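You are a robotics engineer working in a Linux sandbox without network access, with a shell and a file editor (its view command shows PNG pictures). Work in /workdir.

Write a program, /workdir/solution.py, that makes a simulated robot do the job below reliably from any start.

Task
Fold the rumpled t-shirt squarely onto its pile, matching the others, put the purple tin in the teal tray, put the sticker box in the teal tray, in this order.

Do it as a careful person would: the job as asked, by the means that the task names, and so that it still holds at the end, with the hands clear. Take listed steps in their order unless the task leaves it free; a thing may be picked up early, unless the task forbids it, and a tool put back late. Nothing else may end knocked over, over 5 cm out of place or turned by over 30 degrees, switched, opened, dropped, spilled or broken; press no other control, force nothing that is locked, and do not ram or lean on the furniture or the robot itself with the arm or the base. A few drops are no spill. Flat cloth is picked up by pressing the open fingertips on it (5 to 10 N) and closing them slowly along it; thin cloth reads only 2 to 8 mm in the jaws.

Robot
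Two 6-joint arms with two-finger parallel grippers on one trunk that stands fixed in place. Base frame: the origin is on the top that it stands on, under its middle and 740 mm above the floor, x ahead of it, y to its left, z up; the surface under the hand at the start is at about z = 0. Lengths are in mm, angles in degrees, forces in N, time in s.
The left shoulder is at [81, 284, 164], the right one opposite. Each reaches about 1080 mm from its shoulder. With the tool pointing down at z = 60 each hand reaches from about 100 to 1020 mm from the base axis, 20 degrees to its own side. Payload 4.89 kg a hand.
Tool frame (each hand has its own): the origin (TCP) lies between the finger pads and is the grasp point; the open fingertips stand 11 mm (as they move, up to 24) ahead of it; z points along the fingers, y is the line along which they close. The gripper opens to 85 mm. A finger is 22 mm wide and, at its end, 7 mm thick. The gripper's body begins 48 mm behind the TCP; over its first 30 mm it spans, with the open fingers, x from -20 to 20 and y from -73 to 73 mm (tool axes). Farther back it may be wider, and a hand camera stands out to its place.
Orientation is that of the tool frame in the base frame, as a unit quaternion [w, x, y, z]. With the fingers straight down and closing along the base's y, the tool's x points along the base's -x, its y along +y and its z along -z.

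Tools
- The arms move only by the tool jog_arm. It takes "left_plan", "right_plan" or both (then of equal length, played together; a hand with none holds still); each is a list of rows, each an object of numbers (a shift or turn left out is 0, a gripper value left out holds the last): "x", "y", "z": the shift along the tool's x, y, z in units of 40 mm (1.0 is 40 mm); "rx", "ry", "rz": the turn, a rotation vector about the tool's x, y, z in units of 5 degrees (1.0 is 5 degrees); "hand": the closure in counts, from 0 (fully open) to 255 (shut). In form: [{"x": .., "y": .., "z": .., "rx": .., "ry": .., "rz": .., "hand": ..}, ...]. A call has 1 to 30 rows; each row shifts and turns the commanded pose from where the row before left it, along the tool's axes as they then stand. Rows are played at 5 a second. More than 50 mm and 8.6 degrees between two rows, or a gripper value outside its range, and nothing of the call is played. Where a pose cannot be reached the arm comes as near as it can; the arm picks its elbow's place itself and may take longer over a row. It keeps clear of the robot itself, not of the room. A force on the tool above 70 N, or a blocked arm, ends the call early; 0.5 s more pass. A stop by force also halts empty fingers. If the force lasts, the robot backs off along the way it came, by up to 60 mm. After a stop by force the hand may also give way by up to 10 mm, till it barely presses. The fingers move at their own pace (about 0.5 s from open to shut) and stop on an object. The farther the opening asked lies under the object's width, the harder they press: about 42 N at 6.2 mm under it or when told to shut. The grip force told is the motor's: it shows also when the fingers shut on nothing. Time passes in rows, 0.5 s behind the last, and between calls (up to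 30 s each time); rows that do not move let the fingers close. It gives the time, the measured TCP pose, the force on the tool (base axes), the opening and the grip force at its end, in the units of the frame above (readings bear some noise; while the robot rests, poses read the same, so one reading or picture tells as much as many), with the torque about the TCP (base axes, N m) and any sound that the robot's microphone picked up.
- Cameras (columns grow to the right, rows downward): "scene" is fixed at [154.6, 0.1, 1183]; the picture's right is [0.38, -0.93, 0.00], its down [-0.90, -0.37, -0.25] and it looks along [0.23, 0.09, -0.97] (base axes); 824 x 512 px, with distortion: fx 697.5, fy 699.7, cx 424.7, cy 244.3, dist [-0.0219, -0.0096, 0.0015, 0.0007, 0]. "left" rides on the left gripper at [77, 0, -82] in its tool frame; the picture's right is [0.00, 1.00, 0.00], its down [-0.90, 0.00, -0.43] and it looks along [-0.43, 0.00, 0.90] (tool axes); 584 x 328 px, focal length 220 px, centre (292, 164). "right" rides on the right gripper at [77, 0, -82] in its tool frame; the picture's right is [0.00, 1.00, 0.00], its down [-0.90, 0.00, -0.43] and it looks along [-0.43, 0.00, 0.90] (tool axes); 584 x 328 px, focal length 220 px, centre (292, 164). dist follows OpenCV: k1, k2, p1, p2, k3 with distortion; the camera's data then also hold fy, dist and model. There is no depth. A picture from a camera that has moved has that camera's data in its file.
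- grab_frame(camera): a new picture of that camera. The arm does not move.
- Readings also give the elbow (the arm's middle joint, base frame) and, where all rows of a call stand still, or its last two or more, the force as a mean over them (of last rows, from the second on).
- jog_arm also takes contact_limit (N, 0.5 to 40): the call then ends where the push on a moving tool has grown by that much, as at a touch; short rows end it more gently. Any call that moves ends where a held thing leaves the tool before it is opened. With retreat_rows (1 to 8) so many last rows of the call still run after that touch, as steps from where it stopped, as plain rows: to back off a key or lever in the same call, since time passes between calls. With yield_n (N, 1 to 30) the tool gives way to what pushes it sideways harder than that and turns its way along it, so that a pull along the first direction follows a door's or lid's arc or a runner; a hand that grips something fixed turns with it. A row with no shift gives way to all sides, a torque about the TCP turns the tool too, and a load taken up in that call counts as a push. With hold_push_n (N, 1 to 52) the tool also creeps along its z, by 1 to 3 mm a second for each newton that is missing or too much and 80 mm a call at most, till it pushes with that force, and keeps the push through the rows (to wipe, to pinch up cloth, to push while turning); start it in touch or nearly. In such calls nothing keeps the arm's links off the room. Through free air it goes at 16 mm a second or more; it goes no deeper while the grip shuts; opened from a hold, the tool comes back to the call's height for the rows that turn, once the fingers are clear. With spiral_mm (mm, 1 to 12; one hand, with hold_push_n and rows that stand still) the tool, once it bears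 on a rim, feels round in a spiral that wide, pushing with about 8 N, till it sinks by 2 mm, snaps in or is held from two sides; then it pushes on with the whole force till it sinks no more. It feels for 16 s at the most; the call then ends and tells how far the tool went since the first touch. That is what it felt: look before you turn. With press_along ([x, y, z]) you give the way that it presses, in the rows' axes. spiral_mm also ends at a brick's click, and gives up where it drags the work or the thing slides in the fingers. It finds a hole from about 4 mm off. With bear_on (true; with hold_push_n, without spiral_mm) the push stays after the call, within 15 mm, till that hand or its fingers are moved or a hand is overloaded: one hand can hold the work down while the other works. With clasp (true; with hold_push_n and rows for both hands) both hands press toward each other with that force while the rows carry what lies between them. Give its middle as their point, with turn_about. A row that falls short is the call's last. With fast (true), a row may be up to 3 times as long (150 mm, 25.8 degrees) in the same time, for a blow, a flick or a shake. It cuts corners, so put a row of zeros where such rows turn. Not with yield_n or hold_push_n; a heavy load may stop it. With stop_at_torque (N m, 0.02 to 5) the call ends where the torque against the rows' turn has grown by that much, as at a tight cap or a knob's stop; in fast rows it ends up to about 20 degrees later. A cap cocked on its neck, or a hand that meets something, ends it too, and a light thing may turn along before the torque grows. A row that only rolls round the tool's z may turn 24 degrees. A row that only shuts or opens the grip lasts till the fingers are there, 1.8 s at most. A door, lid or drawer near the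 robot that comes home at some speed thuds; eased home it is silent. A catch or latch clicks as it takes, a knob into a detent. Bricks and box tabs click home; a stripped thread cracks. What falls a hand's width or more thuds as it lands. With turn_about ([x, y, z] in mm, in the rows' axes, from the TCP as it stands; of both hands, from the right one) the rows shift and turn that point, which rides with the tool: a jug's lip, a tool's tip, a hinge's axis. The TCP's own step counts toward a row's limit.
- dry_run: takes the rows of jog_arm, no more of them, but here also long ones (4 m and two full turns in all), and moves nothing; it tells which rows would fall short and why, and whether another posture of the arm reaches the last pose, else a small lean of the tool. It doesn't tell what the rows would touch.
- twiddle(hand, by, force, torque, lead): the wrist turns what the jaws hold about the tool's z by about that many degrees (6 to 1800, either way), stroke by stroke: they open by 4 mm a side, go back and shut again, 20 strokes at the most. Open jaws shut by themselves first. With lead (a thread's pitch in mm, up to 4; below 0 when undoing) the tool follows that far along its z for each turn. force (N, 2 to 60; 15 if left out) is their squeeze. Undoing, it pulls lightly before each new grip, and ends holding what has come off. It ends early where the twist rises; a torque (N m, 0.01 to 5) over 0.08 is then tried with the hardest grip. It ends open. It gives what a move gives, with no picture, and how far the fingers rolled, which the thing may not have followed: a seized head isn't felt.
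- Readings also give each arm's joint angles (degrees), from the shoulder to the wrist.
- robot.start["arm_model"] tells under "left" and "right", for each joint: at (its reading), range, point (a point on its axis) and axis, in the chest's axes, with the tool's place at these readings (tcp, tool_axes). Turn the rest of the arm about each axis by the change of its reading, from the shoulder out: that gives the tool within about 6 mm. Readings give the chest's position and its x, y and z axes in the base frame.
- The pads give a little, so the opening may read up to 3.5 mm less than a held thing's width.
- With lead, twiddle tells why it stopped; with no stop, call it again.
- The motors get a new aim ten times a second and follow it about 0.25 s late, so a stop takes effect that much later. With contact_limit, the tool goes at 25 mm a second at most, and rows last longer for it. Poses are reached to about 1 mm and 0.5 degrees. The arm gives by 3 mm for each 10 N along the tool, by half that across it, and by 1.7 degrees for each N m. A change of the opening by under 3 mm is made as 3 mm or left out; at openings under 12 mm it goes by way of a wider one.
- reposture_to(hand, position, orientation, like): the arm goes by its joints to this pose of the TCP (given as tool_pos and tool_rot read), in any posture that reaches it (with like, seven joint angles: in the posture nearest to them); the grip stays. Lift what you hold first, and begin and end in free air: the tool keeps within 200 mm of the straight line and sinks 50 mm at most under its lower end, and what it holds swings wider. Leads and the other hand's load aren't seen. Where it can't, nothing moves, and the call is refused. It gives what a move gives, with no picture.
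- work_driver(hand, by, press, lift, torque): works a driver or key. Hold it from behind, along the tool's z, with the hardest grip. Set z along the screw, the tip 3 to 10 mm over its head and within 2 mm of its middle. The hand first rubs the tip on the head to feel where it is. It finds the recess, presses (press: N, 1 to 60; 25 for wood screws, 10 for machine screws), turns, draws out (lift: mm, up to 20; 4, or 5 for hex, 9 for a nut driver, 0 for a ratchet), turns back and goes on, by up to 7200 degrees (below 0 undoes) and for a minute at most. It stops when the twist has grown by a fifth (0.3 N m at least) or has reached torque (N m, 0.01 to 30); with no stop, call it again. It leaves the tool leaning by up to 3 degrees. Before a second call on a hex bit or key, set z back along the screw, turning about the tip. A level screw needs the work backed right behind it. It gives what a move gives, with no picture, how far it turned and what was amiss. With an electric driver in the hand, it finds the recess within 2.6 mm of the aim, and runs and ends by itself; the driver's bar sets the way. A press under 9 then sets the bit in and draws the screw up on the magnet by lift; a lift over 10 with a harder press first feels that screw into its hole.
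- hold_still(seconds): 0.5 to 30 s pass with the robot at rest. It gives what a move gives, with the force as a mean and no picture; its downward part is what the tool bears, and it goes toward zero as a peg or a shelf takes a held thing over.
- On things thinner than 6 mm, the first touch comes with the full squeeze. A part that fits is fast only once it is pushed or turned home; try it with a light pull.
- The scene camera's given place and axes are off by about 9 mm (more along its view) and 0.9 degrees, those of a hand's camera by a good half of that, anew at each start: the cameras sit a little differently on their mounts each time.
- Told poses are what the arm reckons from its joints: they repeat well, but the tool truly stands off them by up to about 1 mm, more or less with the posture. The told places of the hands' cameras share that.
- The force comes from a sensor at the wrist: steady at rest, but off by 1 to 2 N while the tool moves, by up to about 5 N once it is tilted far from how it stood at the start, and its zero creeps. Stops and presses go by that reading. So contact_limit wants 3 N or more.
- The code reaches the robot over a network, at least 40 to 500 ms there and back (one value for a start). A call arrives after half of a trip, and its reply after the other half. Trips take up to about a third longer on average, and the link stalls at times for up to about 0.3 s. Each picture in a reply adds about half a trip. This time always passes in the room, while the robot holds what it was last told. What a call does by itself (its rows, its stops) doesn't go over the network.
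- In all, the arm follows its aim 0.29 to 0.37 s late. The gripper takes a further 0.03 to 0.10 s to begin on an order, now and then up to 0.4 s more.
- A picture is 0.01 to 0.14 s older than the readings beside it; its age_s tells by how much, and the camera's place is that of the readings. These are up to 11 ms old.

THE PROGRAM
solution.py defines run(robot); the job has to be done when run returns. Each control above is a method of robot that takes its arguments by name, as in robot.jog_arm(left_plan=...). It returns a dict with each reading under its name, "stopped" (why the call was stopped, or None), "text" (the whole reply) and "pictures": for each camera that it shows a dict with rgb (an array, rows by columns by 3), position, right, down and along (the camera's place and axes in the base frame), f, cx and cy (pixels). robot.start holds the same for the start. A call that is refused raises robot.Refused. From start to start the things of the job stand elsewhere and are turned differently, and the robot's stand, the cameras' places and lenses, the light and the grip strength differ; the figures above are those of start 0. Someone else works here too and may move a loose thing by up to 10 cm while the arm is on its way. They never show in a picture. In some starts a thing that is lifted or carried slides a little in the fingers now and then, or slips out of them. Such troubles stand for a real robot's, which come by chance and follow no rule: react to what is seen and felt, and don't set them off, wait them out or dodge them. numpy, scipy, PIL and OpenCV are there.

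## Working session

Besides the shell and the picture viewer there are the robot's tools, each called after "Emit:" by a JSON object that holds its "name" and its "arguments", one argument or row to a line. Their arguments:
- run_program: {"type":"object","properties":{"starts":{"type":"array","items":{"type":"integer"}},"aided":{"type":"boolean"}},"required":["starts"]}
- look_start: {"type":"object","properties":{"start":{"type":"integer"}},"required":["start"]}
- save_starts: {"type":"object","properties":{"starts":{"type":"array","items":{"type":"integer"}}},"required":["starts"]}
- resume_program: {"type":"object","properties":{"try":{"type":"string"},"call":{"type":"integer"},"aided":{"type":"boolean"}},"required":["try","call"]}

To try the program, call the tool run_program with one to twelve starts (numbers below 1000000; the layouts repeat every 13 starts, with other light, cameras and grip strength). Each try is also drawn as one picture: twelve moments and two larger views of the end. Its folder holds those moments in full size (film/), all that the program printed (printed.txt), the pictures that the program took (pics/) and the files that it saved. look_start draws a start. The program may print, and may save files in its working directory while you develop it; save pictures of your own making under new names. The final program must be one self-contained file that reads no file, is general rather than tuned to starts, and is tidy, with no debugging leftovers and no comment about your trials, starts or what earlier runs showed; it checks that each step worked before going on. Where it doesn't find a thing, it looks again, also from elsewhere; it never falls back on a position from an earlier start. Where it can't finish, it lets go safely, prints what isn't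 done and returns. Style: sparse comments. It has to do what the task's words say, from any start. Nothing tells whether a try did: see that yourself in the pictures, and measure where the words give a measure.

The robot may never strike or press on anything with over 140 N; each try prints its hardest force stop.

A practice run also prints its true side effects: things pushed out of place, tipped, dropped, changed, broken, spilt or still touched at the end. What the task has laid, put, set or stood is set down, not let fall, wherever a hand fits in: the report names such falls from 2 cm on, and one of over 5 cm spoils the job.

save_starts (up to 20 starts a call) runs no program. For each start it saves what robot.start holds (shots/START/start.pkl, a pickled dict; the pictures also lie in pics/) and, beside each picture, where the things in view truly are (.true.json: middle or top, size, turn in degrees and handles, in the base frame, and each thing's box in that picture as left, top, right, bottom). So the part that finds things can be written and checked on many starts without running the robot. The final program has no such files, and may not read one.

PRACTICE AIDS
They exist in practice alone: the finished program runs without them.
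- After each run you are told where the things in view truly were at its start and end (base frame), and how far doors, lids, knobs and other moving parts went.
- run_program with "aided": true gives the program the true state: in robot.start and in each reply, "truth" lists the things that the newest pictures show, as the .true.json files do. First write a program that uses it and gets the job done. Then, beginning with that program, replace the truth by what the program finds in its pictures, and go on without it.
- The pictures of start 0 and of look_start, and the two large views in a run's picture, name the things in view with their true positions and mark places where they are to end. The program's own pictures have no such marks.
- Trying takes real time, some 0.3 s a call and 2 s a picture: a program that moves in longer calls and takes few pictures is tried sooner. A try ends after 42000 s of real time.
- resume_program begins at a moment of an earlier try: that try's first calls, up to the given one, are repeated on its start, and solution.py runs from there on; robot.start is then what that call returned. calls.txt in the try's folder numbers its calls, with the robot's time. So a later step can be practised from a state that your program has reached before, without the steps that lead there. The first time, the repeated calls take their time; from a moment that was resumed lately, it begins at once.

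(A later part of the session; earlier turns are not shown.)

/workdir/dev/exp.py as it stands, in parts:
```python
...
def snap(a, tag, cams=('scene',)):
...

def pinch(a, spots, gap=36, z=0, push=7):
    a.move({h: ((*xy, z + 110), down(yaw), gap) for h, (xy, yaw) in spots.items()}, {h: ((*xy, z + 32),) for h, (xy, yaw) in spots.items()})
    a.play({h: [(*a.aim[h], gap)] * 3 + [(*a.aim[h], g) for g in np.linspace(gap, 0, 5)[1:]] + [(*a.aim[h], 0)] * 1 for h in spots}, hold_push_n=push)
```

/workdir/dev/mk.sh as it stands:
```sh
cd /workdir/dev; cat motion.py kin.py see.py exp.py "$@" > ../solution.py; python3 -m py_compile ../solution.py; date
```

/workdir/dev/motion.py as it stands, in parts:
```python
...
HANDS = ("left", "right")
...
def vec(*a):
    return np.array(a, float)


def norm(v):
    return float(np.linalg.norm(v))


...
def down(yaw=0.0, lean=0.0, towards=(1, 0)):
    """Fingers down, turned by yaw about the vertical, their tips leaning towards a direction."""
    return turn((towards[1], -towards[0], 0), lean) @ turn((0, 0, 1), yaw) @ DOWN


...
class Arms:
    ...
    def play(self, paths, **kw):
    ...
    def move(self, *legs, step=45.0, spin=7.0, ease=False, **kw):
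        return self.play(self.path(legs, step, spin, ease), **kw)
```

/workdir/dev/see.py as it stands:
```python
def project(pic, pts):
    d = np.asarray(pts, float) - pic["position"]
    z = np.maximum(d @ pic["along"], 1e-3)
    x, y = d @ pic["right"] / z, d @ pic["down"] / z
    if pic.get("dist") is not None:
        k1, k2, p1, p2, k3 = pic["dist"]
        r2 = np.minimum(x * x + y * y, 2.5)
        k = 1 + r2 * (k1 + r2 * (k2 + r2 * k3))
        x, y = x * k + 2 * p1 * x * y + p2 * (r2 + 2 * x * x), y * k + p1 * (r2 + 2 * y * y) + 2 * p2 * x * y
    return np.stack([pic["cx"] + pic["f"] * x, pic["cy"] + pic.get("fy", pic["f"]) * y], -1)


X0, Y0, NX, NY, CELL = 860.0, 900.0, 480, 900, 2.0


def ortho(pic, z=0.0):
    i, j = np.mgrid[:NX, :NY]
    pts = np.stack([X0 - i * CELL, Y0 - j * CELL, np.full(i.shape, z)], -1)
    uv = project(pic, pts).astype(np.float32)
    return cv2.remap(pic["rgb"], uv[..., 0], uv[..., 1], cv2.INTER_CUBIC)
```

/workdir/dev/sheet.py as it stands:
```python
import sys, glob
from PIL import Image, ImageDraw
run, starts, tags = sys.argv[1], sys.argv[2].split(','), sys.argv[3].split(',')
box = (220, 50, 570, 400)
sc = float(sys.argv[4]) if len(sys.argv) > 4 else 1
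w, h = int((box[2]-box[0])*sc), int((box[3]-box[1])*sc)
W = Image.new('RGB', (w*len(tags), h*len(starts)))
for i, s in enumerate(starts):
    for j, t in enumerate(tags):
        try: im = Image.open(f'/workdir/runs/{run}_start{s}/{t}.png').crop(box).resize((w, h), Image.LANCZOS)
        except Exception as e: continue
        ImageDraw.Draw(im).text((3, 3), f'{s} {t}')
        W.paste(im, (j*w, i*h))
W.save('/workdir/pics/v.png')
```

View /workdir/pics/v.png

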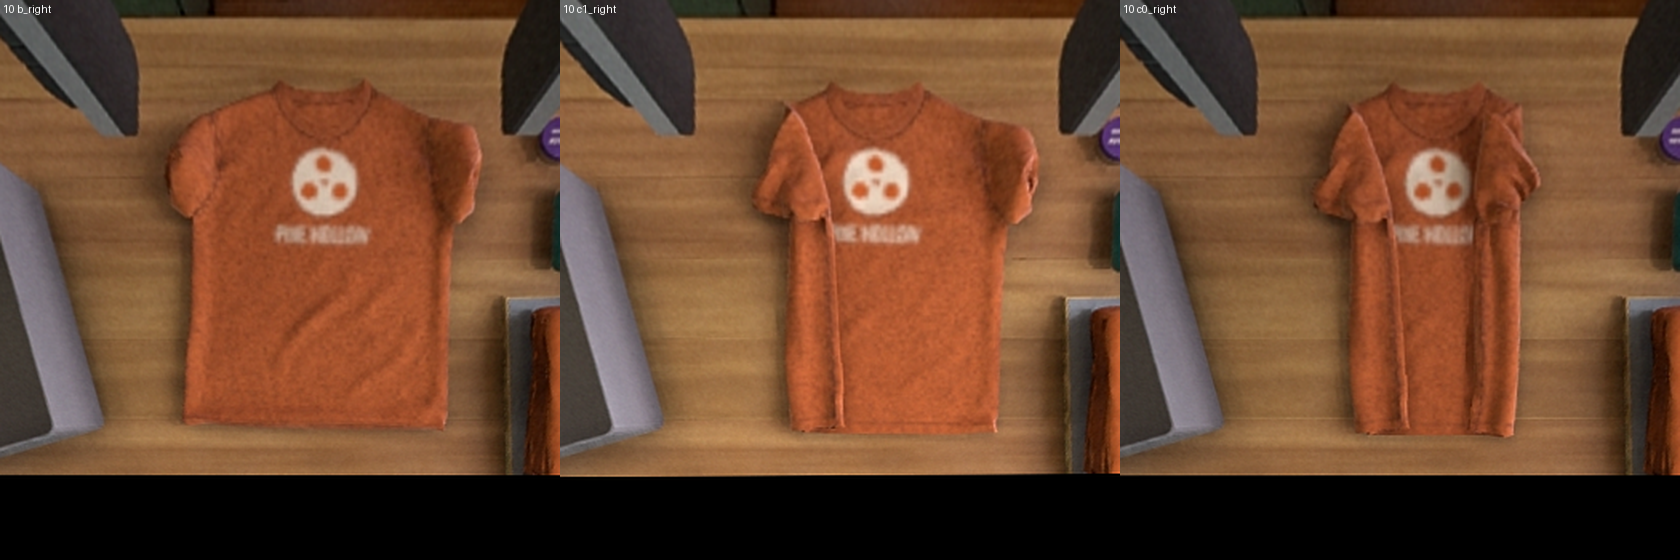

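```bash
cd /workdir; grep -n grab runs/008_start10/calls.txt | tail -5; python3 - <<'EOF'
s=open('dev/exp.py').read()
s=s[:s.index('def pinch')]+'''
def pinch(a, spots, gap=26, z=0, push=7):
    a.move({h: ((*xy, z + 110), down(yaw), gap) for h, (xy, yaw) in spots.items()}, {h: ((*xy, z + 32),) for h, (xy, yaw) in spots.items()})
    gaps = [gap] * 3 + list(np.linspace(gap, 13, int((gap - 13) / 6) + 1)[1:]) + [0] * 3
    a.play({h: [(a.aim[h][0] + 0.2 * (k % 2) * a.aim[h][1][:, 0], a.aim[h][1], g) for k, g in enumerate(gaps)] for h in spots}, hold_push_n=push)
PARK = {'left': ((450, 300, 420), down(0)), 'right': ((420, -330, 420), down(0))}
def view(a, tag, y=60, x=470, z=400):
    a.move({'left': PARK['left'] + (85,), 'right': ((x - 130, y, z), down(0, 0), 85)})
    return snap(a, tag, ('right',))
def tipat(p, R):
    return (np.asarray(p, float) - 24 * R[:, 2], R)
def release(a, hands, gap=22):
    a.move({h: (None, None, gap) for h in hands}, {h: (a.aim[h][0] - 35 * a.aim[h][1][:, 2] + vec(0, 0, 8),) for h in hands}, {h: (a.aim[h][0] - 50 * a.aim[h][1][:, 2] + vec(0, 0, 90),) for h in hands})
def arc(a, starts, ends, yaws, back, lean=45, high=0.7, z1=14, n=8):
    legs = []
    for ang in np.radians(np.linspace(0, 180, n + 1)[1:]):
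        leg = {}
        for h in starts:
            p, q = np.array(starts[h], float), np.array(ends[h], float)
            r = norm(q - p) / 2
            leg[h] = tipat((*(p + (q - p) * (1 - math.cos(ang)) / 2), 4 + high * r * math.sin(ang) + (z1 - 4) * ang / math.pi), down(yaws[h], lean * ang / math.pi, back))
        legs.append(leg)
    a.move(*legs)
'''
open('dev/exp.py','w').write(s)
EOF
cat > dev/e7.py <<'EOF'
def run(robot):
    a = Arms(robot)
    # sleeves, by their tips
    pinch(a, {'left': ((520, 212), 0)})
    arc(a, {'left': (520, 212)}, {'left': (520, 45)}, {'left': 0}, (0, 1), z1=18)
    release(a, ['left'])
    view(a, 'a')
    pinch(a, {'right': ((540, -48), 0)}, z=8)
    arc(a, {'right': (540, -48)}, {'right': (540, 95)}, {'right': 0}, (0, -1), z1=22)
    release(a, ['right'])
    view(a, 'b')
    p = {'left': (238, 150), 'right': (232, -8)}
    pinch(a, {'left': (p['left'], -90), 'right': (p['right'], 90)}, z=5)
    arc(a, p, {'left': (612, 150), 'right': (612, -8)}, {'left': -90, 'right': 90}, (-1, 0), z1=25, n=12)
    release(a, HANDS)
    view(a, 'c')
EOF
sh dev/mk.sh e7.py
```

```text
36:36 97.6 s grab_frame
44:44 122.2 s grab_frame
48:48 132.3 s grab_frame
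54:54 146.7 s grab_frame
60:60 167.4 s grab_frame
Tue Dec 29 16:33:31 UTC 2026
```

Emit:
{"name": "resume_program", "arguments": {
  "try": "008_start10",
  "call": 60,
  "aided": true
}}

```text
start 10: the program ran to its end; ended at 214 s after 18 calls; force stops 1, the hardest at 84 N; side effects: none; picture: runs/009_start10/film.png
truly, at the start (base frame, mm): orange t-shirt middle [518.0, 59.0, 32.0], its own corners (two of the hem, then the upper outer ends) [[439.0, 55.0, 1.0], [511.0, 64.0, 1.0], [567.0, -39.0, 1.0], [463.0, 136.0, 1.0]], the middle of its top edge [602.0, 37.0, 5.0], 20% lying open; purple tin middle [585.0, -228.0, 9.0], turned 91.0 degrees; tee tray top [473.0, -309.0, 4.0], turned 88.0 degrees; sticker box middle [597.0, -340.0, 10.0], turned 106.0 degrees; teal tray middle [473.0, -309.0, 11.0], turned 88.0 degrees; folded orange t-shirt middle [266.0, -281.0, 43.0], turned 92.0 degrees; shirt basket middle [349.0, 489.0, 45.0], turned -164.0 degrees; folded orange t-shirt middle [266.0, -273.0, 22.0], turned 90.0 degrees; shirt board middle [267.0, -276.0, 6.0], turned 91.0 degrees
truly, at the end (base frame, mm): orange t-shirt middle [527.0, 64.0, 13.0], its own corners (two of the hem, then the upper outer ends) [[620.0, 111.0, 13.0], [620.0, 11.0, 17.0], [541.0, -49.0, 24.0], [521.0, 43.0, 15.0]], the middle of its top edge [649.0, 67.0, 2.0], 32% lying open; purple tin middle [585.0, -228.0, 9.0], turned 91.0 degrees; tee tray top [473.0, -309.0, 4.0], turned 88.0 degrees; sticker box middle [597.0, -340.0, 10.0], turned 106.0 degrees; shirt basket middle [349.0, 489.0, 45.0], turned -164.0 degrees
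```

```bash
cd /workdir/runs; cut -c1-200 009_start10/log.txt | grep -v '^    '; python3 ../dev/sheet.py 009 10 a_right,b_right,c_right 1.6
```

```text
  t=170.2 w=2680 n=10  | l [521, 213, 32] e=[0.8 0.8 0.3] F=[0.3, 0.0, 0.7] g=26.1/0.0 q0=8.9  
  t=177.9 w=2768 n=8 {'hold_push_n': 7} | l [522, 213, 27] e=[ 1.9  1.  -5.3] F=[-1.5, 0.2, 8.5] g=2.7/4.2 q0=8.8  
  t=180.2 w=2792 n=8  | l [520, 35, 52] e=[-0.2  7.2 16.9] F=[-1.2, -0.4, 1.1] g=2.7/3.0 q0=38.8  ['left hand out of reach, approached as far as the arm can: row 8 (row 8: the arm would meet the other
  t=181.5 w=2812 n=5  | l [520, 35, 52] e=[  -0.2   32.5 -128.2] F=[-1.5, -0.7, 1.2] g=21.9/0.1 q0=38.8  ['left hand out of reach, approached as far as the arm can: row 2 (row 2: the arm would meet th
  t=183.2 w=2823 n=11  | l [495, 127, 179] e=[  44.9 -173.  -241.4] F=[-1.4, -0.6, 0.7] g=85.2/0.0 q0=29.5 | r [341, 60, 398] e=[ 0.7 -0.1 -2.5] F=[-0.6, 0.0, -0.3] g=85.2/0.0 q0=45.6  ['left hand out
SNAP a right [[237, 108, 20], [229, 21, 13], [538, -52, 18], [522, 42, 20]] [649, 68, 2] 0.59 35.0
  t=185.0 w=2825 n=11  | r [339, 62, 399] e=[-200.8  109.7  358.6] F=[-6.0, 7.2, 2.0] g=27.6/2.5 q0=46.2  ['right hand out of reach, approached as far as the arm can: row 1 (row 1: the arm would meet 
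  t=186.9 w=2827 n=8 {'hold_push_n': 7} | r [338, 62, 397] e=[-1.1  0.4 -1.4] F=[-8.9, 8.4, 6.4] g=15.6/3.4 q0=46.3  ["right hand out of reach, approached as far as the arm can: row 5 (row 5: the arm 
  t=188.0 w=2828 n=17  | r [341, 60, 390] e=[-198.6  -51.7  351.5] F=[-1.6, 1.1, -0.2] g=14.7/0.9 q0=46.1 STOP stopped in row 3 (right hand): the force on the tool passed its limit at 84 N (the readin
  t=189.7 w=2830 n=5  | r [341, 60, 530] e=[ 1.1 -0.1 -0.1] F=[-0.5, 0.3, -0.4] g=21.6/0.1 q0=46.0  ['hardest press of base, trunk or arm so far: 62 N', 'stops so far: 1, the hardest at 84 N']
  t=192.0 w=2831 n=7  | l [450, 300, 420] e=[ 0.   0.3 -0.4] F=[0.0, -0.2, 0.5] g=85.2/0.0 q0=-2.3 | r [340, 60, 400] e=[0.  0.1 0.5] F=[0.0, -0.1, 0.0] g=85.2/0.0 q0=45.7  ['hardest press of base, tr
SNAP b right [[237, 108, 20], [229, 21, 13], [538, -52, 18], [522, 42, 20]] [649, 68, 2] 0.59 35.0
  t=196.1 w=2839 n=15  | l [238, 150, 36] e=[-0.1  0.4 -1.1] F=[0.1, -0.3, 0.9] g=26.4/0.1 q0=32.1 | r [228, -8, 39] e=[-3.9  0.5  2.3] F=[-0.2, 0.0, 0.0] g=26.4/0.1 q0=50.1  ['hardest press of base, 
  t=204.0 w=2956 n=8 {'hold_push_n': 7} | l [239, 150, 28] e=[ 1.  -0.4 -9. ] F=[0.6, 1.2, 6.5] g=2.7/12.3 q0=32.1 | r [228, -8, 28] e=[-3.6  0.3 -8.7] F=[1.0, 1.9, 7.1] g=2.1/28.1 q0=50.0  ['hardest 
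  t=208.4 w=3011 n=18  | l [628, 150, 37] e=[-0.8  0.1 -4.9] F=[-0.5, -0.5, 1.7] g=2.7/12.0 q0=10.3 | r [628, -8, 38] e=[-0.6 -0.2 -4.4] F=[1.0, -1.4, 1.0] g=1.5/29.1 q0=20.0  ['hardest press of base,
  t=210.3 w=3032 n=5  | l [664, 150, 162] e=[ 0.2 -0.3 -5.6] F=[-0.4, -0.3, 1.6] g=21.6/0.0 q0=9.9 | r [659, -9, 132] e=[ -4.9  -0.7 -35.8] F=[1.3, -1.2, 1.1] g=21.6/0.0 q0=19.3  ['right hand out of r
  t=214.1 w=3035 n=15  | l [452, 300, 417] e=[ 1.5 -0.4 -3.3] F=[-0.2, -0.4, 0.0] g=85.2/0.0 q0=-2.0 | r [341, 60, 401] e=[0.6 0.2 0.6] F=[0.0, 0.3, -0.1] g=85.2/0.1 q0=45.8  ['hardest press of base, 
SNAP c right [[620, 111, 13], [620, 11, 17], [541, -49, 24], [521, 43, 15]] [649, 67, 2] 0.32 49.0
```

View /workdir/pics/v.png

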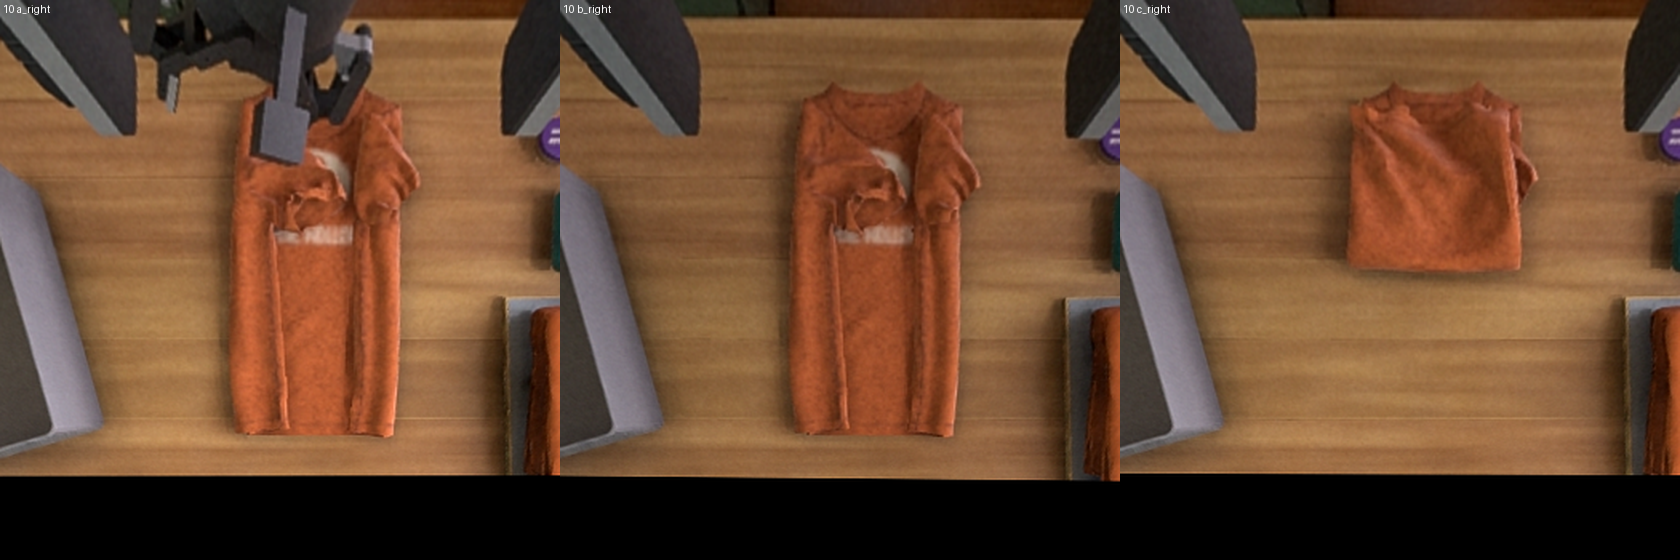

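```bash
cd /workdir; ls; ls dev runs; cat dev/motion.py; cat dev/kin.py; cat dev/see.py
```

```text
__pycache__
dev
pics
runs
shots
solution.py
start0
dev:
e1.py
e2.py
e3.py
e4.py
e5.py
e6.py
e7.py
exp.py
kin.py
mk.sh
motion.py
see.py
sheet.py
t1.py

runs:
002_start7
003_start0
004_start0
004_start1
005_start0
006_start0
006_start1
006_start10
006_start12
006_start14
006_start3
006_start4
006_start5
007_start10
008_start10
009_start10
import math
import numpy as np
import cv2
from scipy import ndimage as ndi
from scipy.spatial.transform import Rotation as Rot

HANDS = ("left", "right")
DOWN = np.diag([-1.0, 1.0, -1.0])


def vec(*a):
    return np.array(a, float)


def norm(v):
    return float(np.linalg.norm(v))


def unit(v):
    v = np.asarray(v, float)
    return v / max(norm(v), 1e-9)


def turn(axis, deg):
    return Rot.from_rotvec(unit(axis) * math.radians(deg)).as_matrix()


def down(yaw=0.0, lean=0.0, towards=(1, 0)):
    """Fingers down, turned by yaw about the vertical, their tips leaning towards a direction."""
    return turn((towards[1], -towards[0], 0), lean) @ turn((0, 0, 1), yaw) @ DOWN


def angle_between(R, S):
    return math.degrees(Rot.from_matrix(R.T @ S).magnitude())


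def counts(gap):
    return float(np.clip(255 * (1 - gap / 85.0), 0, 255))


class Arms:
    def __init__(self, robot):
        self.robot = robot
        self.chain = {h: Chain(robot.start if "arm_model" in robot.start else FALLBACK, h) for h in HANDS}
        self.aim = {}
        self.note(robot.start, HANDS)

    def note(self, reply, sync=()):
        self.last = reply
        for h in HANDS:
            p, R = self.pose(h)
            if h in sync or norm(p - self.aim[h][0]) > 12:
                self.aim[h] = (p, R)

    def pose(self, h):
        w, x, y, z = self.last[h + "_tool_rot"]
        return np.array(self.last[h + "_tool_pos"], float), Rot.from_quat([x, y, z, w]).as_matrix()

    def pos(self, h):
        return self.pose(h)[0]

    def gap(self, h):
        return self.last[h + "_finger_gap"]

    def force(self, h):
        return np.array(self.last[h + "_contact_force"], float)

    def reach_lean(self, h, p):
        """The outward lean of the fingers that keeps the elbow bent at this place."""
        out = p[:2] - self.chain[h].base[:2]
        lean = np.radians(np.arange(0, 90.0, 0.25))
        r = np.sqrt(np.maximum((norm(out) - 242 * np.sin(lean)) ** 2 - 133 ** 2, 0)) - 100 * np.cos(lean)
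        fits = np.hypot(r, p[2] + 242 * np.cos(lean) - 100 * np.sin(lean) - 164) < 775
        return turn((out[1], -out[0], 0), math.degrees(lean[np.argmax(fits)]) if fits.any() else 90)

    def rows(self, h, poses):
        p, R = self.aim[h]
        out = []
        for q, S, gap in poses:
            d = R.T @ (q - p) / 40
            r = np.degrees(Rot.from_matrix(R.T @ S).as_rotvec()) / 5
            row = dict(zip(("x", "y", "z", "rx", "ry", "rz"), map(float, (*d, *r))))
            if gap is not None:
                row["hand"] = counts(gap)
            out.append(row)
            p, R = q, S
        return out

    def play(self, paths, **kw):
        n = len(next(iter(paths.values())))
        for i in range(0, n, 30):
            part = {h: path[i:i + 30] for h, path in paths.items()}
            reply = self.robot.jog_arm(**{h + "_plan": self.rows(h, p) for h, p in part.items()}, **kw)
            for h, p in part.items():
                self.aim[h] = p[-1][:2]
            self.note(reply, HANDS if reply["stopped"] else part if "hold_push_n" in kw else ())
            trace(self, part, kw)
            if reply["stopped"]:
                return False
        return True

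    def path(self, legs, step, spin, ease):
        """legs: a list of {hand: (position, rotation, gap)}; None keeps what was."""
        hands = [h for h in HANDS if any(h in leg for leg in legs)]
        now = {h: (self.aim[h][0], self.reach_lean(h, self.aim[h][0]).T @ self.aim[h][1]) for h in hands}
        paths = {h: [] for h in hands}
        for leg in legs:
            goal = {}
            for h in hands:
                q, S, gap = (tuple(leg.get(h, ())) + (None,) * 3)[:3]
                p, R = now[h]
                S = R if S is None else S
                goal[h] = p if q is None else np.asarray(q, float), S, Rot.from_matrix(S @ R.T).as_rotvec(), gap

            def at(h, s):
                (p, R), (q, _, r, gap) = now[h], goal[h]
                place = p + (q - p) * s
                return place, self.reach_lean(h, place) @ Rot.from_rotvec(r * s).as_matrix() @ R, gap

            grid = np.linspace(0, 1, 25)
            cost = np.zeros(len(grid) - 1)
            for h in hands:
                fine = [at(h, s) for s in grid]
                cost = np.maximum(cost, [max(norm(b[0] - a[0]) / step, angle_between(a[1], b[1]) / spin) for a, b in zip(fine, fine[1:])])
            total = np.concatenate([[0], np.cumsum(cost + 1e-6)])
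            n = max(1, math.ceil(total[-1] - 1e-3))
            pace = np.ones(n)
            if ease:
                pace = np.concatenate([[0.33, 0.67], np.ones(max(n - 2, 0)), [0.67, 0.33]])
            for s in np.interp(np.cumsum(pace) / pace.sum() * total[-1], total, grid):
                for h in hands:
                    paths[h].append(at(h, s))
            now = {h: goal[h][:2] for h in hands}
        return paths

    def move(self, *legs, step=45.0, spin=7.0, ease=False, **kw):
        return self.play(self.path(legs, step, spin, ease), **kw)
class Chain:
    """One arm's kinematics, from the model that the robot tells."""

    def __init__(self, start, hand):
        m = start["arm_model"][hand]
        axes, origin = np.array(start["chest axes"], float).T, np.array(start["chest position"], float)
        self.used = [i for i, a in enumerate(m["axis"]) if np.linalg.norm(a) > 0.5]
        self.at = np.array(m["at"], float)[self.used]
        self.range = np.array(m["range"], float)[self.used]
        self.point = np.array(m["point"], float)[self.used] @ axes.T + origin
        self.axis = np.array([unit(a) for a in np.array(m["axis"], float)[self.used] @ axes.T])
        self.tcp = axes @ np.array(m["tcp"], float) + origin
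        self.rot = axes @ np.array(m["tool_axes"], float).T
        self.base = self.point[0]

    def forward(self, q):
        R, t, points, axes = np.eye(3), np.zeros(3), [], []
        turns = Rot.from_rotvec(self.axis * np.radians(q - self.at)[:, None]).as_matrix()
        for p, a, S in zip(self.point, self.axis, turns):
            points.append(R @ p + t)
            axes.append(R @ a)
            R, t = R @ S, t + R @ (p - S @ p)
        return R @ self.tcp + t, R @ self.rot, np.array(points), np.array(axes)

    def solve(self, p, R, q):
        q = np.array(q, float)
        for _ in range(25):
            tcp, S, points, axes = self.forward(q)
            e = np.concatenate([p - tcp, 300 * Rot.from_matrix(R @ S.T).as_rotvec()])
            if np.linalg.norm(e) < 0.5:
                break
            J = np.concatenate([np.cross(axes, tcp - points), 300 * axes], 1).T
            dq = np.degrees(J.T @ np.linalg.solve(J @ J.T + 100 * np.eye(6), e))
            q = np.clip(q + dq * min(1, 20 / max(np.abs(dq).max(), 1e-9)), *self.range.T)
        return q, np.linalg.norm(e)
def project(pic, pts):
    d = np.asarray(pts, float) - pic["position"]
    z = np.maximum(d @ pic["along"], 1e-3)
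    x, y = d @ pic["right"] / z, d @ pic["down"] / z
    if pic.get("dist") is not None:
        k1, k2, p1, p2, k3 = pic["dist"]
        r2 = np.minimum(x * x + y * y, 2.5)
        k = 1 + r2 * (k1 + r2 * (k2 + r2 * k3))
        x, y = x * k + 2 * p1 * x * y + p2 * (r2 + 2 * x * x), y * k + p1 * (r2 + 2 * y * y) + 2 * p2 * x * y
    return np.stack([pic["cx"] + pic["f"] * x, pic["cy"] + pic.get("fy", pic["f"]) * y], -1)


X0, Y0, NX, NY, CELL = 860.0, 900.0, 480, 900, 2.0


def ortho(pic, z=0.0):
    i, j = np.mgrid[:NX, :NY]
    pts = np.stack([X0 - i * CELL, Y0 - j * CELL, np.full(i.shape, z)], -1)
    uv = project(pic, pts).astype(np.float32)
    return cv2.remap(pic["rgb"], uv[..., 0], uv[..., 1], cv2.INTER_CUBIC)
```

```bash
cd /workdir; cat dev/exp.py; cat dev/mk.sh; cat dev/sheet.py; cat dev/e7.py; tail -30 runs/009_start10/log.txt
```

```text
import time, os, pickle
FALLBACK = pickle.load(open('/workdir/shots/0/start.pkl', 'rb'))
START = int(os.getcwd().split('start')[-1].split('_')[0]) if 'start' in os.getcwd() else 0
def shirt(r):
    for t in r.get('truth', {}).get('things', []) if isinstance(r.get('truth'), dict) else r.get('truth', []):
        if 'own_corners' in t: return t
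LOG = open('log.txt', 'w')
def log(*a, **k): print(*a, file=LOG, flush=True)
def ii(v): return [int(round(x)) for x in v]
def trace(a, part, kw):
    r = a.last
    s = f"  t={r['clock']} w={time.time() % 10000:.0f} n={len(next(iter(part.values())))} {kw or ''} "
    for h in part:
        s += f"| {h[0]} {ii(r[h+'_tool_pos'])} e={np.round(np.array(r[h+'_tool_pos']) - part[h][-1][0], 1)} F={r[h+'_contact_force']} g={r[h+'_finger_gap']}/{r[h+'_gripper_force']} q0={r[h+'_joint angles'][0]} "
    if r['stopped']: s += 'STOP ' + r['stopped']
    extra = [l for l in r['text'].split('\n') if not l.startswith(('left_', 'right_', 'chest', 'clock', 'left joints', 'right joints')) and l != r['stopped']]
    log(s, extra or '', flush=True)
    t = shirt(r)
    if t: log('        ', [ii(c) for c in t['own_corners']], ii(t['neck']), t['lies_open'], t['top_z'], flush=True)

def snap(a, tag, cams=('scene',)):
    from PIL import Image
    for c in cams:
        r = a.robot.grab_frame(camera=c)
        Image.fromarray(ortho(r['pictures'][c])).save(f'{tag}_{c}.png')
        pickle.dump(r, open(f'{tag}_{c}.pkl', 'wb'))
        t = shirt(r)
        if t: log('SNAP', tag, c, [ii(c) for c in t['own_corners']], ii(t['neck']), t['lies_open'], t['top_z'])
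    return shirt(r)



def pinch(a, spots, gap=26, z=0, push=7):
    a.move({h: ((*xy, z + 110), down(yaw), gap) for h, (xy, yaw) in spots.items()}, {h: ((*xy, z + 32),) for h, (xy, yaw) in spots.items()})
    gaps = [gap] * 3 + list(np.linspace(gap, 13, int((gap - 13) / 6) + 1)[1:]) + [0] * 3
    a.play({h: [(a.aim[h][0] + 0.2 * (k % 2) * a.aim[h][1][:, 0], a.aim[h][1], g) for k, g in enumerate(gaps)] for h in spots}, hold_push_n=push)
PARK = {'left': ((450, 300, 420), down(0)), 'right': ((420, -330, 420), down(0))}
def view(a, tag, y=60, x=470, z=400):
    a.move({'left': PARK['left'] + (85,), 'right': ((x - 130, y, z), down(0, 0), 85)})
    return snap(a, tag, ('right',))
def tipat(p, R):
    return (np.asarray(p, float) - 24 * R[:, 2], R)
def release(a, hands, gap=22):
    a.move({h: (None, None, gap) for h in hands}, {h: (a.aim[h][0] - 35 * a.aim[h][1][:, 2] + vec(0, 0, 8),) for h in hands}, {h: (a.aim[h][0] - 50 * a.aim[h][1][:, 2] + vec(0, 0, 90),) for h in hands})
def arc(a, starts, ends, yaws, back, lean=45, high=0.7, z1=14, n=8):
    legs = []
    for ang in np.radians(np.linspace(0, 180, n + 1)[1:]):
        leg = {}
        for h in starts:
            p, q = np.array(starts[h], float), np.array(ends[h], float)
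            r = norm(q - p) / 2
            leg[h] = tipat((*(p + (q - p) * (1 - math.cos(ang)) / 2), 4 + high * r * math.sin(ang) + (z1 - 4) * ang / math.pi), down(yaws[h], lean * ang / math.pi, back))
        legs.append(leg)
    a.move(*legs)
cd /workdir/dev; cat motion.py kin.py see.py exp.py "$@" > ../solution.py; python3 -m py_compile ../solution.py; date
import sys, glob
from PIL import Image, ImageDraw
run, starts, tags = sys.argv[1], sys.argv[2].split(','), sys.argv[3].split(',')
box = (220, 50, 570, 400)
sc = float(sys.argv[4]) if len(sys.argv) > 4 else 1
w, h = int((box[2]-box[0])*sc), int((box[3]-box[1])*sc)
W = Image.new('RGB', (w*len(tags), h*len(starts)))
for i, s in enumerate(starts):
    for j, t in enumerate(tags):
        try: im = Image.open(f'/workdir/runs/{run}_start{s}/{t}.png').crop(box).resize((w, h), Image.LANCZOS)
        except Exception as e: continue
        ImageDraw.Draw(im).text((3, 3), f'{s} {t}')
        W.paste(im, (j*w, i*h))
W.save('/workdir/pics/v.png')
def run(robot):
    a = Arms(robot)
    # sleeves, by their tips
    pinch(a, {'left': ((520, 212), 0)})
    arc(a, {'left': (520, 212)}, {'left': (520, 45)}, {'left': 0}, (0, 1), z1=18)
    release(a, ['left'])
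    view(a, 'a')
    pinch(a, {'right': ((540, -48), 0)}, z=8)
    arc(a, {'right': (540, -48)}, {'right': (540, 95)}, {'right': 0}, (0, -1), z1=22)
    release(a, ['right'])
    view(a, 'b')
    p = {'left': (238, 150), 'right': (232, -8)}
    pinch(a, {'left': (p['left'], -90), 'right': (p['right'], 90)}, z=5)
    arc(a, p, {'left': (612, 150), 'right': (612, -8)}, {'left': -90, 'right': 90}, (-1, 0), z1=25, n=12)
    release(a, HANDS)
    view(a, 'c')
         [[237, 109, 20], [229, 21, 13], [538, -52, 18], [511, 214, 6]] [649, 68, 2] 0.63 37.0
  t=180.2 w=2792 n=8  | l [520, 35, 52] e=[-0.2  7.2 16.9] F=[-1.2, -0.4, 1.1] g=2.7/3.0 q0=38.8  ['left hand out of reach, approached as far as the arm can: row 8 (row 8: the arm would meet the other arm; short by 21.0 mm and 5.0 degrees)']
         [[237, 108, 20], [229, 21, 13], [538, -52, 18], [509, 49, 36]] [649, 68, 2] 0.59 38.0
  t=181.5 w=2812 n=5  | l [520, 35, 52] e=[  -0.2   32.5 -128.2] F=[-1.5, -0.7, 1.2] g=21.9/0.1 q0=38.8  ['left hand out of reach, approached as far as the arm can: row 2 (row 2: the arm would meet the other arm; short by 41.0 mm and 0.0 degrees)']
         [[237, 108, 20], [229, 21, 13], [538, -52, 18], [522, 42, 20]] [649, 68, 2] 0.59 35.0
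  t=183.2 w=2823 n=11  | l [495, 127, 179] e=[  44.9 -173.  -241.4] F=[-1.4, -0.6, 0.7] g=85.2/0.0 q0=29.5 | r [341, 60, 398] e=[ 0.7 -0.1 -2.5] F=[-0.6, 0.0, -0.3] g=85.2/0.0 q0=45.6  ['left hand out of reach, approached as far as the arm can: row 4 (row 4: the arm would meet the other arm; short by 8.0 mm and 1.0 degrees)']
         [[237, 108, 20], [229, 21, 13], [538, -52, 18], [522, 42, 20]] [649, 68, 2] 0.59 35.0
SNAP a right [[237, 108, 20], [229, 21, 13], [538, -52, 18], [522, 42, 20]] [649, 68, 2] 0.59 35.0
  t=185.0 w=2825 n=11  | r [339, 62, 399] e=[-200.8  109.7  358.6] F=[-6.0, 7.2, 2.0] g=27.6/2.5 q0=46.2  ['right hand out of reach, approached as far as the arm can: row 1 (row 1: the arm would meet the other arm; short by 40.0 mm and 0.0 degrees)', 'the left forearm leant on something, up to 14 N']
         [[237, 108, 20], [229, 21, 13], [538, -52, 18], [522, 42, 20]] [649, 68, 2] 0.59 35.0
  t=186.9 w=2827 n=8 {'hold_push_n': 7} | r [338, 62, 397] e=[-1.1  0.4 -1.4] F=[-8.9, 8.4, 6.4] g=15.6/3.4 q0=46.3  ["right hand out of reach, approached as far as the arm can: row 5 (row 5: the arm would meet the robot's body; short by 0.0 mm and 0.0 degrees)", 'the left forearm leant on something, up to 15 N']
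         [[237, 108, 20], [229, 21, 13], [538, -52, 18], [522, 42, 20]] [649, 68, 2] 0.59 35.0
  t=188.0 w=2828 n=17  | r [341, 60, 390] e=[-198.6  -51.7  351.5] F=[-1.6, 1.1, -0.2] g=14.7/0.9 q0=46.1 STOP stopped in row 3 (right hand): the force on the tool passed its limit at 84 N (the readings are from after the stop) (hand on the other arm); the commanded pose is now the measured one ['the left forearm leant on something, up to 65 N', 'hardest press of base, trunk or arm so far: 62 N', 'stops so far: 1, the hardest at 84 N']
         [[237, 108, 20], [229, 21, 13], [538, -52, 18], [522, 42, 20]] [649, 68, 2] 0.59 35.0
  t=189.7 w=2830 n=5  | r [341, 60, 530] e=[ 1.1 -0.1 -0.1] F=[-0.5, 0.3, -0.4] g=21.6/0.1 q0=46.0  ['hardest press of base, trunk or arm so far: 62 N', 'stops so far: 1, the hardest at 84 N']
         [[237, 108, 20], [229, 21, 13], [538, -52, 18], [522, 42, 20]] [649, 68, 2] 0.59 35.0
  t=192.0 w=2831 n=7  | l [450, 300, 420] e=[ 0.   0.3 -0.4] F=[0.0, -0.2, 0.5] g=85.2/0.0 q0=-2.3 | r [340, 60, 400] e=[0.  0.1 0.5] F=[0.0, -0.1, 0.0] g=85.2/0.0 q0=45.7  ['hardest press of base, trunk or arm so far: 62 N', 'stops so far: 1, the hardest at 84 N']
         [[237, 108, 20], [229, 21, 13], [538, -52, 18], [522, 42, 20]] [649, 68, 2] 0.59 35.0
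SNAP b right [[237, 108, 20], [229, 21, 13], [538, -52, 18], [522, 42, 20]] [649, 68, 2] 0.59 35.0
  t=196.1 w=2839 n=15  | l [238, 150, 36] e=[-0.1  0.4 -1.1] F=[0.1, -0.3, 0.9] g=26.4/0.1 q0=32.1 | r [228, -8, 39] e=[-3.9  0.5  2.3] F=[-0.2, 0.0, 0.0] g=26.4/0.1 q0=50.1  ['hardest press of base, trunk or arm so far: 62 N', 'stops so far: 1, the hardest at 84 N']
         [[238, 109, 20], [230, 21, 13], [538, -52, 17], [522, 42, 20]] [649, 68, 2] 0.59 35.0
  t=204.0 w=2956 n=8 {'hold_push_n': 7} | l [239, 150, 28] e=[ 1.  -0.4 -9. ] F=[0.6, 1.2, 6.5] g=2.7/12.3 q0=32.1 | r [228, -8, 28] e=[-3.6  0.3 -8.7] F=[1.0, 1.9, 7.1] g=2.1/28.1 q0=50.0  ['hardest press of base, trunk or arm so far: 62 N', 'stops so far: 1, the hardest at 84 N']
         [[233, 110, 20], [222, 15, 15], [537, -52, 17], [520, 41, 20]] [649, 68, 2] 0.59 35.0
  t=208.4 w=3011 n=18  | l [628, 150, 37] e=[-0.8  0.1 -4.9] F=[-0.5, -0.5, 1.7] g=2.7/12.0 q0=10.3 | r [628, -8, 38] e=[-0.6 -0.2 -4.4] F=[1.0, -1.4, 1.0] g=1.5/29.1 q0=20.0  ['hardest press of base, trunk or arm so far: 62 N', 'stops so far: 1, the hardest at 84 N']
         [[621, 112, 23], [621, 6, 16], [541, -47, 25], [521, 43, 15]] [649, 68, 2] 0.32 47.0
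  t=210.3 w=3032 n=5  | l [664, 150, 162] e=[ 0.2 -0.3 -5.6] F=[-0.4, -0.3, 1.6] g=21.6/0.0 q0=9.9 | r [659, -9, 132] e=[ -4.9  -0.7 -35.8] F=[1.3, -1.2, 1.1] g=21.6/0.0 q0=19.3  ['right hand out of reach, approached as far as the arm can: row 5 (row 5: joint 3 at its end (1 is at the shoulder); short by 32.0 mm and 0.0 degrees)', 'hardest press of base, trunk or arm so far: 62 N', 'stops so far: 1, the hardest at 84 N']
         [[620, 111, 13], [620, 11, 17], [541, -49, 24], [521, 43, 15]] [649, 67, 2] 0.32 49.0
  t=214.1 w=3035 n=15  | l [452, 300, 417] e=[ 1.5 -0.4 -3.3] F=[-0.2, -0.4, 0.0] g=85.2/0.0 q0=-2.0 | r [341, 60, 401] e=[0.6 0.2 0.6] F=[0.0, 0.3, -0.1] g=85.2/0.1 q0=45.8  ['hardest press of base, trunk or arm so far: 62 N', 'stops so far: 1, the hardest at 84 N']
         [[620, 111, 13], [620, 11, 17], [541, -49, 24], [521, 43, 15]] [649, 67, 2] 0.32 49.0
SNAP c right [[620, 111, 13], [620, 11, 17], [541, -49, 24], [521, 43, 15]] [649, 67, 2] 0.32 49.0
```

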